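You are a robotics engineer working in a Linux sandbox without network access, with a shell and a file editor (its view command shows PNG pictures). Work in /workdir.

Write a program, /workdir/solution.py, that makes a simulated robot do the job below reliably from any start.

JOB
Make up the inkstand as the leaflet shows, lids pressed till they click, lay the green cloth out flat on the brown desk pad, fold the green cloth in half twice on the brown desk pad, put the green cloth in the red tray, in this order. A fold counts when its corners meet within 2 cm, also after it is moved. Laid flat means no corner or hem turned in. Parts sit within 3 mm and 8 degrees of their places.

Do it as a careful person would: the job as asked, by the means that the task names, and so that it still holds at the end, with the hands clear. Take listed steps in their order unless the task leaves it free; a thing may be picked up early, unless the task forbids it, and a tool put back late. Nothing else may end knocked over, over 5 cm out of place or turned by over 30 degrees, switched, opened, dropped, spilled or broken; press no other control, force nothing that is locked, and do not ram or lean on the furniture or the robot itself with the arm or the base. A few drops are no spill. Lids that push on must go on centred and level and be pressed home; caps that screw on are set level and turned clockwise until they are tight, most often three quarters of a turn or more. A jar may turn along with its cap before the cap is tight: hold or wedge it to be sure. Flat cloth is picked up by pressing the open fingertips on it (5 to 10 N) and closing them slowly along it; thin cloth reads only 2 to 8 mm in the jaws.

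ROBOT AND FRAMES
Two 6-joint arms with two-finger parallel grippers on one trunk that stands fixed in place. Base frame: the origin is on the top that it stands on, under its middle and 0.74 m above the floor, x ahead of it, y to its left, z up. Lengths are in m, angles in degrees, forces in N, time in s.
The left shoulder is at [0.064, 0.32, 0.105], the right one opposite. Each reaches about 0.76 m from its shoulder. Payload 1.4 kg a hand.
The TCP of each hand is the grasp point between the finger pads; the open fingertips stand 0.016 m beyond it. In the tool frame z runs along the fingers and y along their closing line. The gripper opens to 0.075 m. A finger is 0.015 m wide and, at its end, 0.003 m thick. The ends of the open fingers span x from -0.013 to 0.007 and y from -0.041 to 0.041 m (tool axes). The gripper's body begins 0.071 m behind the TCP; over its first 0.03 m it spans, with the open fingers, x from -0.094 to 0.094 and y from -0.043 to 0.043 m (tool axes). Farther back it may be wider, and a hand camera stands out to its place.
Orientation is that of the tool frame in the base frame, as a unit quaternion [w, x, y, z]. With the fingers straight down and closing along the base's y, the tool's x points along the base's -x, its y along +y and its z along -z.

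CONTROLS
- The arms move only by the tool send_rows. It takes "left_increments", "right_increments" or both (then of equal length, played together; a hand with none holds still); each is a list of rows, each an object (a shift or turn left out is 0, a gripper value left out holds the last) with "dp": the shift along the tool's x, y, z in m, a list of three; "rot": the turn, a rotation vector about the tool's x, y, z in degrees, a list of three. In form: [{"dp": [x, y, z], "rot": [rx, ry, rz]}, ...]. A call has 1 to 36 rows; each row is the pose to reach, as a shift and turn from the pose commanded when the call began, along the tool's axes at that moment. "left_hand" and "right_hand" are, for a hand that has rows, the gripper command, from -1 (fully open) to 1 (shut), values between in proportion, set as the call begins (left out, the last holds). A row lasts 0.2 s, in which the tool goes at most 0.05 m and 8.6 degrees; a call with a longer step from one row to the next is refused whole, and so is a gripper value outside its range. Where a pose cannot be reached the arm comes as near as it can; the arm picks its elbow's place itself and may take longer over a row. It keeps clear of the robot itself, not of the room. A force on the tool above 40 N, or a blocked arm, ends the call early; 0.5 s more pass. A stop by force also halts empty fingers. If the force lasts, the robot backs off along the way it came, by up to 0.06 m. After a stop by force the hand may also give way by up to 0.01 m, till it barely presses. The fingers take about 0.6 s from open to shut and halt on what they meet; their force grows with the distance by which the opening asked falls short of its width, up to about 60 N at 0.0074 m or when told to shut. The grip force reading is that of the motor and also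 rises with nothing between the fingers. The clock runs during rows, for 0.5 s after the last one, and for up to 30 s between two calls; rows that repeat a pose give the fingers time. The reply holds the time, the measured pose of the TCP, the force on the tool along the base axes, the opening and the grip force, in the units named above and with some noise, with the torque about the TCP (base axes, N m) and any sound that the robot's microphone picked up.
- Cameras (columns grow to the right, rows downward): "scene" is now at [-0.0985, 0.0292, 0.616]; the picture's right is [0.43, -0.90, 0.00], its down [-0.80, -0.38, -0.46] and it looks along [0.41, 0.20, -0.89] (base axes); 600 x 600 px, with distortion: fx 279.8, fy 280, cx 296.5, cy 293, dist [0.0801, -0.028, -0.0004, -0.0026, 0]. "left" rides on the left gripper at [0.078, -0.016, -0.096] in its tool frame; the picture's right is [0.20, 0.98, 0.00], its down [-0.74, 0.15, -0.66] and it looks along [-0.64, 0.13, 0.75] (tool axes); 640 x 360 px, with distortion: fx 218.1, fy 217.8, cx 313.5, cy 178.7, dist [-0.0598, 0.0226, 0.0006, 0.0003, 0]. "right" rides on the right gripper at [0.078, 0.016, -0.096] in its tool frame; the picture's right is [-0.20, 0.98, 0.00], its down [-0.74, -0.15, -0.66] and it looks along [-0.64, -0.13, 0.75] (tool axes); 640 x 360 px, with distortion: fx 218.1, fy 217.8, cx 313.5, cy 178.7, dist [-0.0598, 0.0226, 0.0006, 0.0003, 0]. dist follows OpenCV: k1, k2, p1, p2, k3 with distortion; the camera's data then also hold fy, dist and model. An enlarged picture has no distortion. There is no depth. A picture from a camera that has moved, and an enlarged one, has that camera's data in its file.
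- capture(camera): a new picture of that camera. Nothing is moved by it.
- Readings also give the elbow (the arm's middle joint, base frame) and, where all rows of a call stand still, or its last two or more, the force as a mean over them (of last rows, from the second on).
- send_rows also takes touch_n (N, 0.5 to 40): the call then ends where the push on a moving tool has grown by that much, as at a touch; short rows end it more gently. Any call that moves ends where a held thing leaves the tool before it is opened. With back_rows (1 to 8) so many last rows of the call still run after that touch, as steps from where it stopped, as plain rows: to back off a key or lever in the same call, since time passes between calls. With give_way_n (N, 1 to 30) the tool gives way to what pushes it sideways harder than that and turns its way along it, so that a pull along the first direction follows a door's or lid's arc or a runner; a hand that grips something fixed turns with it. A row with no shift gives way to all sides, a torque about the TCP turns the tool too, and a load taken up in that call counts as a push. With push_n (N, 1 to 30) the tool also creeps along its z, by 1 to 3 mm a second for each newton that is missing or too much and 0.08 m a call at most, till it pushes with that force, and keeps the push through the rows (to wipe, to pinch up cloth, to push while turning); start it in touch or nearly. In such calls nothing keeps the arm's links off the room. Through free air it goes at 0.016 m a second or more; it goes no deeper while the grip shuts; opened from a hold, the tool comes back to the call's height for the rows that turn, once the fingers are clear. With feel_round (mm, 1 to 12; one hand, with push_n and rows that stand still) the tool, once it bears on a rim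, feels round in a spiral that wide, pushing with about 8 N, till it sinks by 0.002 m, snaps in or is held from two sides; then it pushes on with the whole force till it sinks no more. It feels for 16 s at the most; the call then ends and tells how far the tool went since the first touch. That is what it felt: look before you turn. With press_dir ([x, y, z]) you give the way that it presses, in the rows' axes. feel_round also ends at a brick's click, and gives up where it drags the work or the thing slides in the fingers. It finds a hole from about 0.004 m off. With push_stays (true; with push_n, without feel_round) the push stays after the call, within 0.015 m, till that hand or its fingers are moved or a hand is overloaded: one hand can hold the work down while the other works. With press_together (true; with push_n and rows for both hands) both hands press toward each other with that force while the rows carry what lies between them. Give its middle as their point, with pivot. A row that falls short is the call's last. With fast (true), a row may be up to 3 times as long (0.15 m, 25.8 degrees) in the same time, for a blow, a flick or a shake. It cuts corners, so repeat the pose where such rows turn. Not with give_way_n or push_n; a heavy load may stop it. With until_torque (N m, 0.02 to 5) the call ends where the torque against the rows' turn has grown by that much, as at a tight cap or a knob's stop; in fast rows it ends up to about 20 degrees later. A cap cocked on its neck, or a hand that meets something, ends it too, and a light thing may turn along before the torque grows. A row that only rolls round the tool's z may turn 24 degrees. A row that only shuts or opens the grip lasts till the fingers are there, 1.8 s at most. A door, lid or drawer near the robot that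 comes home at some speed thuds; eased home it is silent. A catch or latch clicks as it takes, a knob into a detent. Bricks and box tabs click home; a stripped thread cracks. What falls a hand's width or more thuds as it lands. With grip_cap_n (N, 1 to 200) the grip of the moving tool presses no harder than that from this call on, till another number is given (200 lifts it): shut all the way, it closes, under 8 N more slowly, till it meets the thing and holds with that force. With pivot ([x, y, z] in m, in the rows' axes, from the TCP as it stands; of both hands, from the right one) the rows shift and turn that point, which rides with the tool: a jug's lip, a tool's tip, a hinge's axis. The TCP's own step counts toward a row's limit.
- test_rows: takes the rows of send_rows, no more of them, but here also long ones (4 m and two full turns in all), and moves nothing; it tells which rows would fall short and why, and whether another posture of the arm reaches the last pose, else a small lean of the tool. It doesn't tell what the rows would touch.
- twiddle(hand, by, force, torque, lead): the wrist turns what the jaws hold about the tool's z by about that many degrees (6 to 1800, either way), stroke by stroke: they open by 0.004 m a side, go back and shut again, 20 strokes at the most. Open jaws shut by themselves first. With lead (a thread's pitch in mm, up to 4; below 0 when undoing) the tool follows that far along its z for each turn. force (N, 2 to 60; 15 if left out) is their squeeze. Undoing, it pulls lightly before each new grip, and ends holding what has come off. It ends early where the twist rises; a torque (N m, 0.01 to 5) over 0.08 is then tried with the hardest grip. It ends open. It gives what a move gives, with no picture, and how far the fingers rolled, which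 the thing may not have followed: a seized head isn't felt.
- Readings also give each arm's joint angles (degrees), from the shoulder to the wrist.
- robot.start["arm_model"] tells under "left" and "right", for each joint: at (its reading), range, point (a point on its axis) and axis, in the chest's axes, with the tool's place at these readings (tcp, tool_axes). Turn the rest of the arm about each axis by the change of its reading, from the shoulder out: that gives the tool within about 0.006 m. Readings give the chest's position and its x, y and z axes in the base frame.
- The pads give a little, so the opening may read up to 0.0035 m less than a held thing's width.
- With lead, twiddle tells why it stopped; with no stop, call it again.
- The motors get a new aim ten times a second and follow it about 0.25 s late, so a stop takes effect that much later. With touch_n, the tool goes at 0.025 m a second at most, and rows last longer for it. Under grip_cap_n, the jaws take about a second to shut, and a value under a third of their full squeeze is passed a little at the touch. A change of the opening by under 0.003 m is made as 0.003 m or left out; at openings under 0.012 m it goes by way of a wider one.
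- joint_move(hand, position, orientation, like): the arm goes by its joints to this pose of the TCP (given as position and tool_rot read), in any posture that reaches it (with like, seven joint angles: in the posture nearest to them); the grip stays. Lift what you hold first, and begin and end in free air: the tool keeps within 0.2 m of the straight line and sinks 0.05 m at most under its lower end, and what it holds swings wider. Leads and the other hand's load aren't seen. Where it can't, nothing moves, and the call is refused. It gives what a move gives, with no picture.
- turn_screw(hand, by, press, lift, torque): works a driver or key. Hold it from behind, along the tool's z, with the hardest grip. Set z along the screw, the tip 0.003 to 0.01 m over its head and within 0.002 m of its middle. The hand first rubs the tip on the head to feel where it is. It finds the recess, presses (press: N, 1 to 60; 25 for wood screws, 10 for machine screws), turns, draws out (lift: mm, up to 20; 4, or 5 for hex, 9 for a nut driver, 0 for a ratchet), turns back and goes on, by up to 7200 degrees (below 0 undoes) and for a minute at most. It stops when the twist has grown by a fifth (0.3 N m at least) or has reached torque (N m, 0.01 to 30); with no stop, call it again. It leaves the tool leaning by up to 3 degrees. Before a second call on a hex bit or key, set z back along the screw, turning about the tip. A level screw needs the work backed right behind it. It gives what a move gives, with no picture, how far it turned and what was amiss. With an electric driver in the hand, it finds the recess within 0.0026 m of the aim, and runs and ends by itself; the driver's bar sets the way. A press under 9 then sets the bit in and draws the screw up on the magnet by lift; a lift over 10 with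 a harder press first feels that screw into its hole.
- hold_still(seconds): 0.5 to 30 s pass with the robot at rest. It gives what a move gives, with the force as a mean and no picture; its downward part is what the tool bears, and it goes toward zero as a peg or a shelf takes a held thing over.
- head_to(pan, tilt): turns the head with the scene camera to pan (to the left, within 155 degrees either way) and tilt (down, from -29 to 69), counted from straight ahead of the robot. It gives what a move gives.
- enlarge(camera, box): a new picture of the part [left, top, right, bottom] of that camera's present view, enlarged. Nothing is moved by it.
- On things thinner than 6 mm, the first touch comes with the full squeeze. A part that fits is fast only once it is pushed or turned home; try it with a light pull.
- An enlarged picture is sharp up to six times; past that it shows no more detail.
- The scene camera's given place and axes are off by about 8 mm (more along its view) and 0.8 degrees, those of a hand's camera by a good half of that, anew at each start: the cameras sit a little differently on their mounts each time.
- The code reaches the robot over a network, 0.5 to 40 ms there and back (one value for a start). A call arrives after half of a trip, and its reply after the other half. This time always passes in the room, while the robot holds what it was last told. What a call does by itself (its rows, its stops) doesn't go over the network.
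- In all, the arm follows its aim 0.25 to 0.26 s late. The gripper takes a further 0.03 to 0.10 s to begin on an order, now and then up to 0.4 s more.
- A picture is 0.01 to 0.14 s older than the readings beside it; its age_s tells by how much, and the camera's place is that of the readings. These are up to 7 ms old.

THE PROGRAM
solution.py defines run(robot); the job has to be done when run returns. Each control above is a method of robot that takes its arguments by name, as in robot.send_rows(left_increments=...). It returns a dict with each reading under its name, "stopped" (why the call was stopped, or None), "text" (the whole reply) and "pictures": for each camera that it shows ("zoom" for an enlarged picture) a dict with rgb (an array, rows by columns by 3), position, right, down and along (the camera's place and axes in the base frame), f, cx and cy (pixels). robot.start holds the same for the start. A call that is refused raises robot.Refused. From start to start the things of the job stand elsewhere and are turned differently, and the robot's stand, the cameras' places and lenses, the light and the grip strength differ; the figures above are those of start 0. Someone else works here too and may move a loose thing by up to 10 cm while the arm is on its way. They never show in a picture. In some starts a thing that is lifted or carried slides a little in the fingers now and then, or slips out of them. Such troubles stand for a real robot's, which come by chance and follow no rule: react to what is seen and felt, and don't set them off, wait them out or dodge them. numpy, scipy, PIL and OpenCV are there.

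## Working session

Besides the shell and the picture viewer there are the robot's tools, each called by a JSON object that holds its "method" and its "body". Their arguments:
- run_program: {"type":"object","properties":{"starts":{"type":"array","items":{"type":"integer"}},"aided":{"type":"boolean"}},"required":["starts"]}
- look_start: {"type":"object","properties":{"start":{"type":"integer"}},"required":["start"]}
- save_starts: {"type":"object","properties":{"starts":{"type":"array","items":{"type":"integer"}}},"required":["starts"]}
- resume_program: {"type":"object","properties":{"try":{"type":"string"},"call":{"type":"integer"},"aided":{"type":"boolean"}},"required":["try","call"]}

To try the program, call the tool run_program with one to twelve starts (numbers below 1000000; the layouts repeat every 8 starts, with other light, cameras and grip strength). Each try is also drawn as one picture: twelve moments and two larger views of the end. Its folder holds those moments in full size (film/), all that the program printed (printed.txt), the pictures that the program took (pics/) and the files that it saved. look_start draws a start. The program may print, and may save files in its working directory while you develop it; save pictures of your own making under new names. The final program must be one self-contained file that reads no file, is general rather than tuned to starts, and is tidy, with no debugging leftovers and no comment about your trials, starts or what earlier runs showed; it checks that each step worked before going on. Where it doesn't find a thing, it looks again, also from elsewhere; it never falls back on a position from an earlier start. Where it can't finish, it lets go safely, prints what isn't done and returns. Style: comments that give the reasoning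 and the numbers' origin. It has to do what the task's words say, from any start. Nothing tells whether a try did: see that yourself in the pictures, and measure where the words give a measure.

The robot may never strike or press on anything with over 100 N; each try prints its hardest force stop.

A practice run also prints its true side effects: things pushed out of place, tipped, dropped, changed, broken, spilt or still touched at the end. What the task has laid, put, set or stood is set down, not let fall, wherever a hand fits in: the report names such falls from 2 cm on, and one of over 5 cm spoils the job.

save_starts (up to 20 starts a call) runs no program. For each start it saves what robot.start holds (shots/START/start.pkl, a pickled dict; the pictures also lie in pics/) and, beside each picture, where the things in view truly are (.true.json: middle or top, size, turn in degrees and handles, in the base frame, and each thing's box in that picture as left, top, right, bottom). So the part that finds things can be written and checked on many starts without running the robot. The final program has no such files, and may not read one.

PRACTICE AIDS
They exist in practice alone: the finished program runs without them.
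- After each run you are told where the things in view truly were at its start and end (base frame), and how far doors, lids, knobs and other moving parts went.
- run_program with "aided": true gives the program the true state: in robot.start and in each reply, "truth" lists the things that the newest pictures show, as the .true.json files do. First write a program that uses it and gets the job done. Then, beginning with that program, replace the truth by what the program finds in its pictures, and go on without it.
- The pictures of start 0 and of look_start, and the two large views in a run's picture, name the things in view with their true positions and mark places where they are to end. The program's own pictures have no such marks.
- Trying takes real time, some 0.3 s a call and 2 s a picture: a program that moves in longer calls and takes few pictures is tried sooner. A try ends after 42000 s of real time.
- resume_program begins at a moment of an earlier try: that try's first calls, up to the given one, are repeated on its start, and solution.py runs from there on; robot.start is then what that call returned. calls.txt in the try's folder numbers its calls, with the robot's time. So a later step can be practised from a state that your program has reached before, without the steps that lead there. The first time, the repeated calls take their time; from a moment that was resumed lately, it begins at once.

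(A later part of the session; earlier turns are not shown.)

View /workdir/pics/m.png

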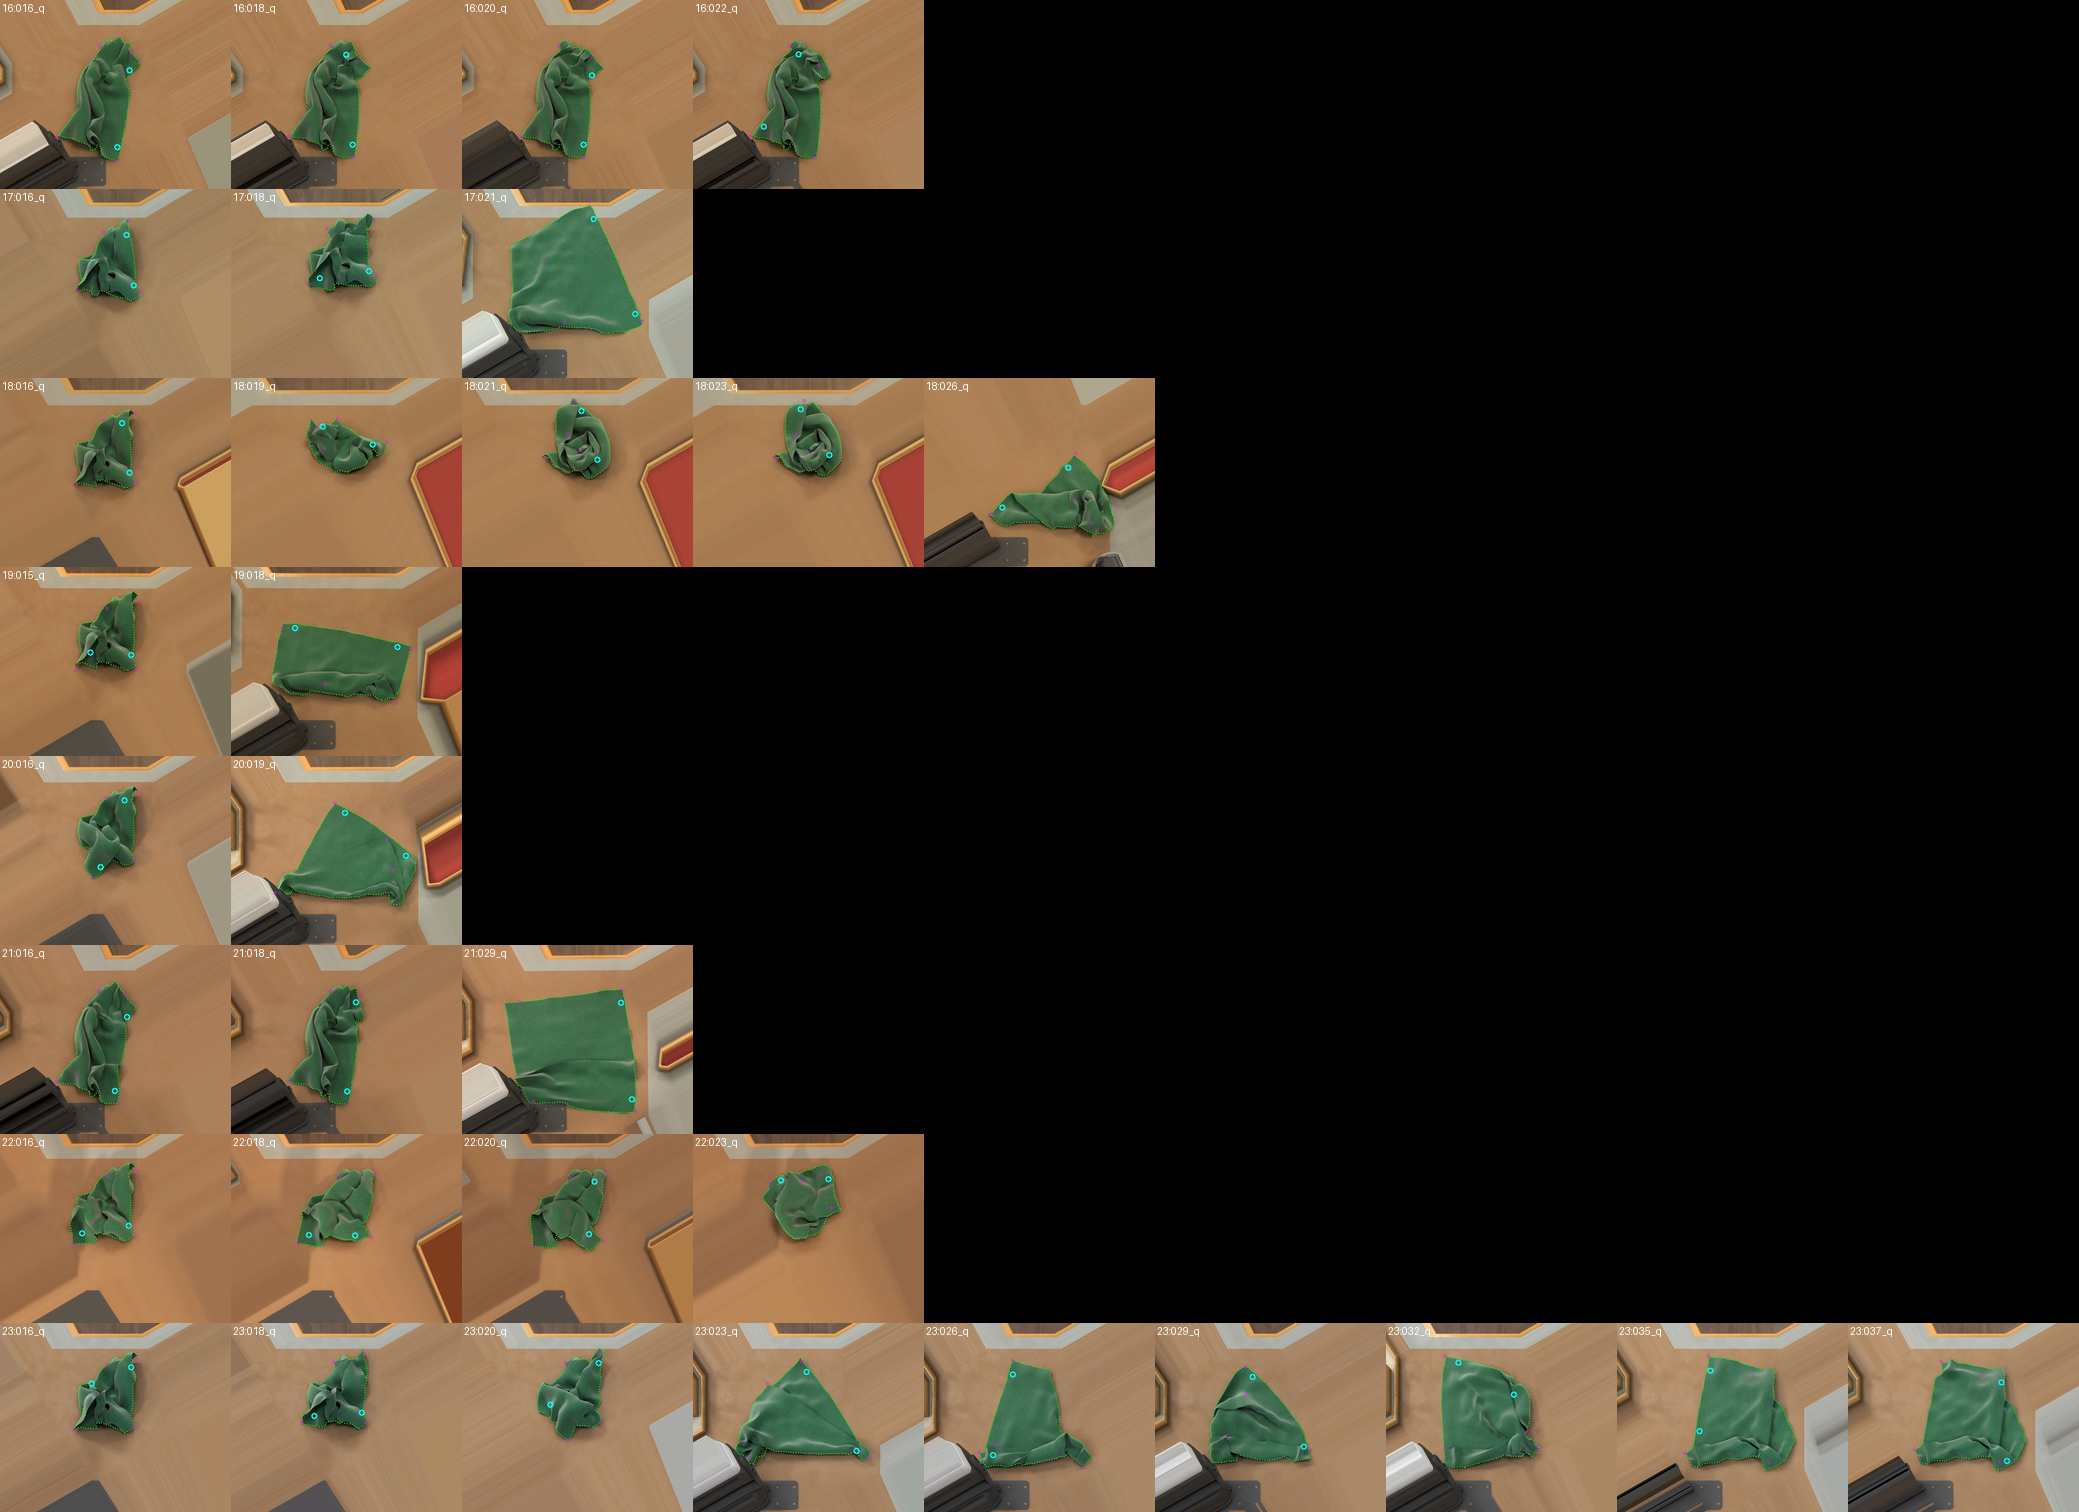

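```bash
cd /workdir && grep -h "placed" runs/049_*/log.txt | awk '{printf "%s %s %s %s | ", $4,$5,$7,$9; if (NR%9==0) print ""}'; echo; grep -hE "  lid|  top|RIM" runs/049_*/log.txt | cut -c1-80 | head -40; sed -n '/^class EdgeFit/,/^def /p' src/b_see.py; sed -n '/^def locate/,/^[cd]/p' src/b_see.py; grep -n "^def \|^class " src/b_see.py
```

```text
red inkwell 0.74 0.0154 | blue inkwell 0.87 0.0106 | gold lid 0.98 0.0480 | gold lid 0.98 0.0441 | steel socket 0.85 0.0112 | steel socket 0.92 0.0089 | red pen 0.96 0.0208 | blue pen 0.56 0.0172 | red inkwell 0.74 0.0147 | 
blue inkwell 0.92 0.0103 | gold lid 0.92 0.0486 | gold lid 0.88 0.0451 | steel socket 0.88 0.0115 | steel socket 0.94 0.0099 | copper shaker 0.90 0.0123 | blue pen 0.54 0.0185 | red inkwell 0.73 0.0175 | blue inkwell 0.91 0.0124 | 
gold lid 0.69 0.0520 | gold lid 0.92 0.0462 | steel socket 0.87 0.0166 | steel socket 0.85 0.0123 | copper shaker 0.96 0.0132 | red pen 0.96 0.0234 | blue pen 0.54 0.0167 | red inkwell 0.73 0.0186 | blue inkwell 0.83 0.0128 | 
gold lid 0.92 0.0504 | gold lid 0.92 0.0467 | steel socket 0.84 0.0152 | steel socket 0.91 0.0094 | copper shaker 0.73 0.0127 | red pen 0.88 0.0217 | blue pen 0.67 0.0161 | red inkwell 0.67 0.0078 | blue inkwell 0.94 0.0112 | 
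gold lid 0.67 0.0488 | gold lid 0.98 0.0452 | steel socket 0.89 0.0111 | steel socket 0.91 0.0113 | copper shaker 0.88 0.0131 | red pen 1.00 0.0209 | blue pen 0.67 0.0199 | red inkwell 0.73 0.0128 | blue inkwell 0.87 0.0108 | 
gold lid 0.69 0.0488 | gold lid 0.92 0.0437 | steel socket 0.89 0.0111 | steel socket 0.97 0.0090 | copper shaker 0.83 0.0127 | red pen 1.00 0.0223 | blue pen 0.65 0.0197 | red inkwell 0.78 0.0112 | blue inkwell 0.96 0.0088 | 
gold lid 0.96 0.0476 | gold lid 0.90 0.0440 | steel socket 0.89 0.0106 | steel socket 0.85 0.0092 | copper shaker 0.79 0.0130 | red pen 1.00 0.0200 | blue pen 0.50 0.0185 | red inkwell 0.81 0.0137 | blue inkwell 0.93 0.0117 | 
gold lid 0.81 0.0429 | gold lid 0.96 0.0449 | steel socket 0.86 0.0107 | steel socket 0.88 0.0101 | copper shaker 0.83 0.0126 | red pen 0.98 0.0214 | blue pen 0.75 0.0216 | 
[90 139s]   lid True [-0.5 -2.1 -5.3]
[108 168s]   lid True [-1.3 -2.1 -4.9]
[89 139s]   lid True [-0.1 -1.8 -6.1]
[107 166s]   lid True [-0.1 -1.6 -5.2]
[58 91s]   RIM off [-2.  2. 12.] tilt 1 yaw 91
[101 169s]   RIM off [-1.  2.  8.] tilt 3 yaw 92
[104 189s]   lid True [-0.6 -2.4 -4.4]
[122 217s]   lid True [ 0.1 -2.2 -4.7]
[97 148s]   RIM off [ 0.  4. 10.] tilt 1 yaw 81
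[107 178s]   lid True [-0.2 -2.1 -5.7]
[125 206s]   lid True [-1.4 -2.7 -6.2]
[84 126s]   lid True [0. 0. 0.]
[102 153s]   lid True [-0.7 -2.4 -5.1]
[85 129s]   lid True [ 0.  0. -0.]
[102 154s]   lid True [ 0.  0. -0.]
[85 131s]   lid True [ 0.1 -2.5 -5.2]
[103 158s]   lid True [-0.  -2.3 -4. ]
[85 130s]   lid True [ 0.5 -2.3 -5.2]
[103 159s]   lid True [-0.7 -2.1 -4.8]
class EdgeFit:
    """Lays an outline that depends on some unknowns onto the edges of a picture.

    outline(x) gives the edge elements in pixels; x0 and cov say what is known of x beforehand.
    hidden is an image that is 1 where something else is known to be in front.
    """

    def __init__(self, view, outline, x0, cov, tint, hidden, strong):
        self.view, self.outline, self.tint, self.hidden, self.strong = view, outline, tint, hidden, strong
        values, vectors = np.linalg.eigh(cov)
        self.x0, self.root = np.array(x0, float), vectors * np.sqrt(np.maximum(values, 1e-18))
        z = self.search()
        for reach in (6.0, 3.5, 2.5, 2.5):
            z = self.refine(z, reach)
        self.x, self.surprise = self.x0 + self.root @ z, float(length(z))
        self.found &= np.abs(self.misfit(self.x, True)) < 1.0
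        self.count = int(self.found.sum())
        self.share = self.count / max(self.visible(outline(self.x)[:, 0]).sum(), 1)

    def visible(self, uv):
        return self.view.inside(uv) & (sample(self.hidden, uv) < 0.5)

    def search(self):
        """Random search from coarse to fine, in units of the prior's standard deviations."""
        rng = np.random.default_rng(0)
        z, scale = np.zeros(len(self.x0)), 1.3
        while True:
            elements, J = jacobian(lambda w: self.outline(self.x0 + self.root @ w), z, np.full(len(z), 0.01))
            near = np.flatnonzero(self.view.inside(elements[:, 0], -40))
            if len(near) < 8:
                return z
            near = near[::1 + len(near) // 160]
            elements, J = elements[near], J[near, 0]
            spread = scale * np.median(np.sqrt((J ** 2).sum((1, 2))))
            if spread < 2.5:
                return z
            soft = min(max(spread / 7, 1.0), 8.0)
            image, across = np.log(blur(self.view.rgb, soft) + 10), normals(elements) * 1.5 * soft
            tries = z + scale * rng.normal(size=(2500, len(z))) * (np.arange(2500) > 0)[:, None]
            uv = elements[:, 0] + ((tries - z) @ J.reshape(-1, len(z)).T).reshape(len(tries), -1, 2)
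            tint = self.tint if self.tint.ndim == 1 else self.tint[near]
            rise = np.tanh(contrast(sample(image, uv + across) - sample(image, uv - across), tint) / self.strong)
            seen = self.visible(uv)
            score = (rise * seen).sum(1) / np.maximum(seen.sum(1), 0.8 * np.median(seen.sum(1)) + 1)
            # Keep only the part of the step that shows in the picture.
            flat, best = J.reshape(-1, len(z)), tries[score.argmax()]
            z = np.linalg.solve(flat.T @ flat + np.eye(len(z)) * len(flat) * (soft / 8) ** 2, flat.T @ (flat @ best))
            scale *= 0.45

    def refine(self, z, reach):
        elements = self.outline(self.x0 + self.root @ z)
        self.points, self.across, self.found = find_edges(self.view, elements, self.tint, reach, self.strong / 10)
        self.found &= self.visible(self.points)
        for _ in range(3):
            r, J = jacobian(lambda w: self.misfit(self.x0 + self.root @ w), z, np.full(len(z), 0.001))
            weight = 1 / (1 + (r / (reach / 5)) ** 2) / 0.5 ** 2  # an edge is good to half a pixel
            self.information = J.T @ (J * weight[:, None]) + np.eye(len(z))
            z = z - np.linalg.solve(self.information, J.T @ (r * weight) + z)
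        return z

    def misfit(self, x, everywhere=False):
        """Pixels between the outline and the edges found."""
        r = ((self.outline(x)[:, 0] - self.points) * self.across).sum(1)
        return r if everywhere else r[self.found]


def locate(view, outline, z, tint, strong, plan, yaws):
def locate(view, outline, z, tint, strong, plan, yaws):
    """Search a plan for a level outline at the height z: its (x, y, yaw) and a score up to 1."""
    image, seen = plan.picture(view, z)
    image = contrast(np.log(blur(image, 1.0) + 10), tint).astype(np.float32)
    slope = np.dstack(np.gradient(image)) * 3 / strong
    size = np.maximum(length(slope), 1e-6)
    slope = (slope * (np.tanh(size) / size * seen)[..., None]).astype(np.float32)
    half = int(length(outline[:, 0, :2]).max() / plan.cell) + 2
    slope = np.pad(slope, ((half, half), (half, half), (0, 0)))
    best = (-1.0, None)
    for yaw in yaws:
        turned = placed(outline, (0, 0, yaw))[..., :2]
        cells = np.round(turned[:, 0] / plan.cell).astype(int) + half
        kernel = np.zeros((2 * half + 1, 2 * half + 1, 2), np.float32)
        np.add.at(kernel, (cells[:, 0], cells[:, 1]), -normals(turned) / len(cells))
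        score = cv2.matchTemplate(slope, kernel, cv2.TM_CCORR)
        cell = np.unravel_index(score.argmax(), score.shape)
        if score[cell] > best[0]:
            best = (float(score[cell]), np.r_[plan.xy[cell], yaw])
    return best[1], best[0]


3:class View:
52:def sample(image, uv):
60:def blur(image, sigma):
64:def hues(view, sigma=1.2):
70:def commonest(values, width):
77:def grown(mask, pixels):
81:def opened(mask, pixels):
86:def largest(mask, weight):
91:def silhouette(view, points):
98:class Plan:
120:def segment(a, b, n):
126:def polygon(corners, n):
130:def rectangle(x, y, z, size_x, size_y):
134:def arc(x, y, z, radius, n, start=0.0, sweep=360.0):
139:def lathe(*profile):
144:def contour(body, uv, n):
153:def normals(elements):
159:def contrast(change, tint):
164:def find_edges(view, elements, tint, reach, least):
187:class EdgeFit:
253:def locate(view, outline, z, tint, strong, plan, yaws):
```

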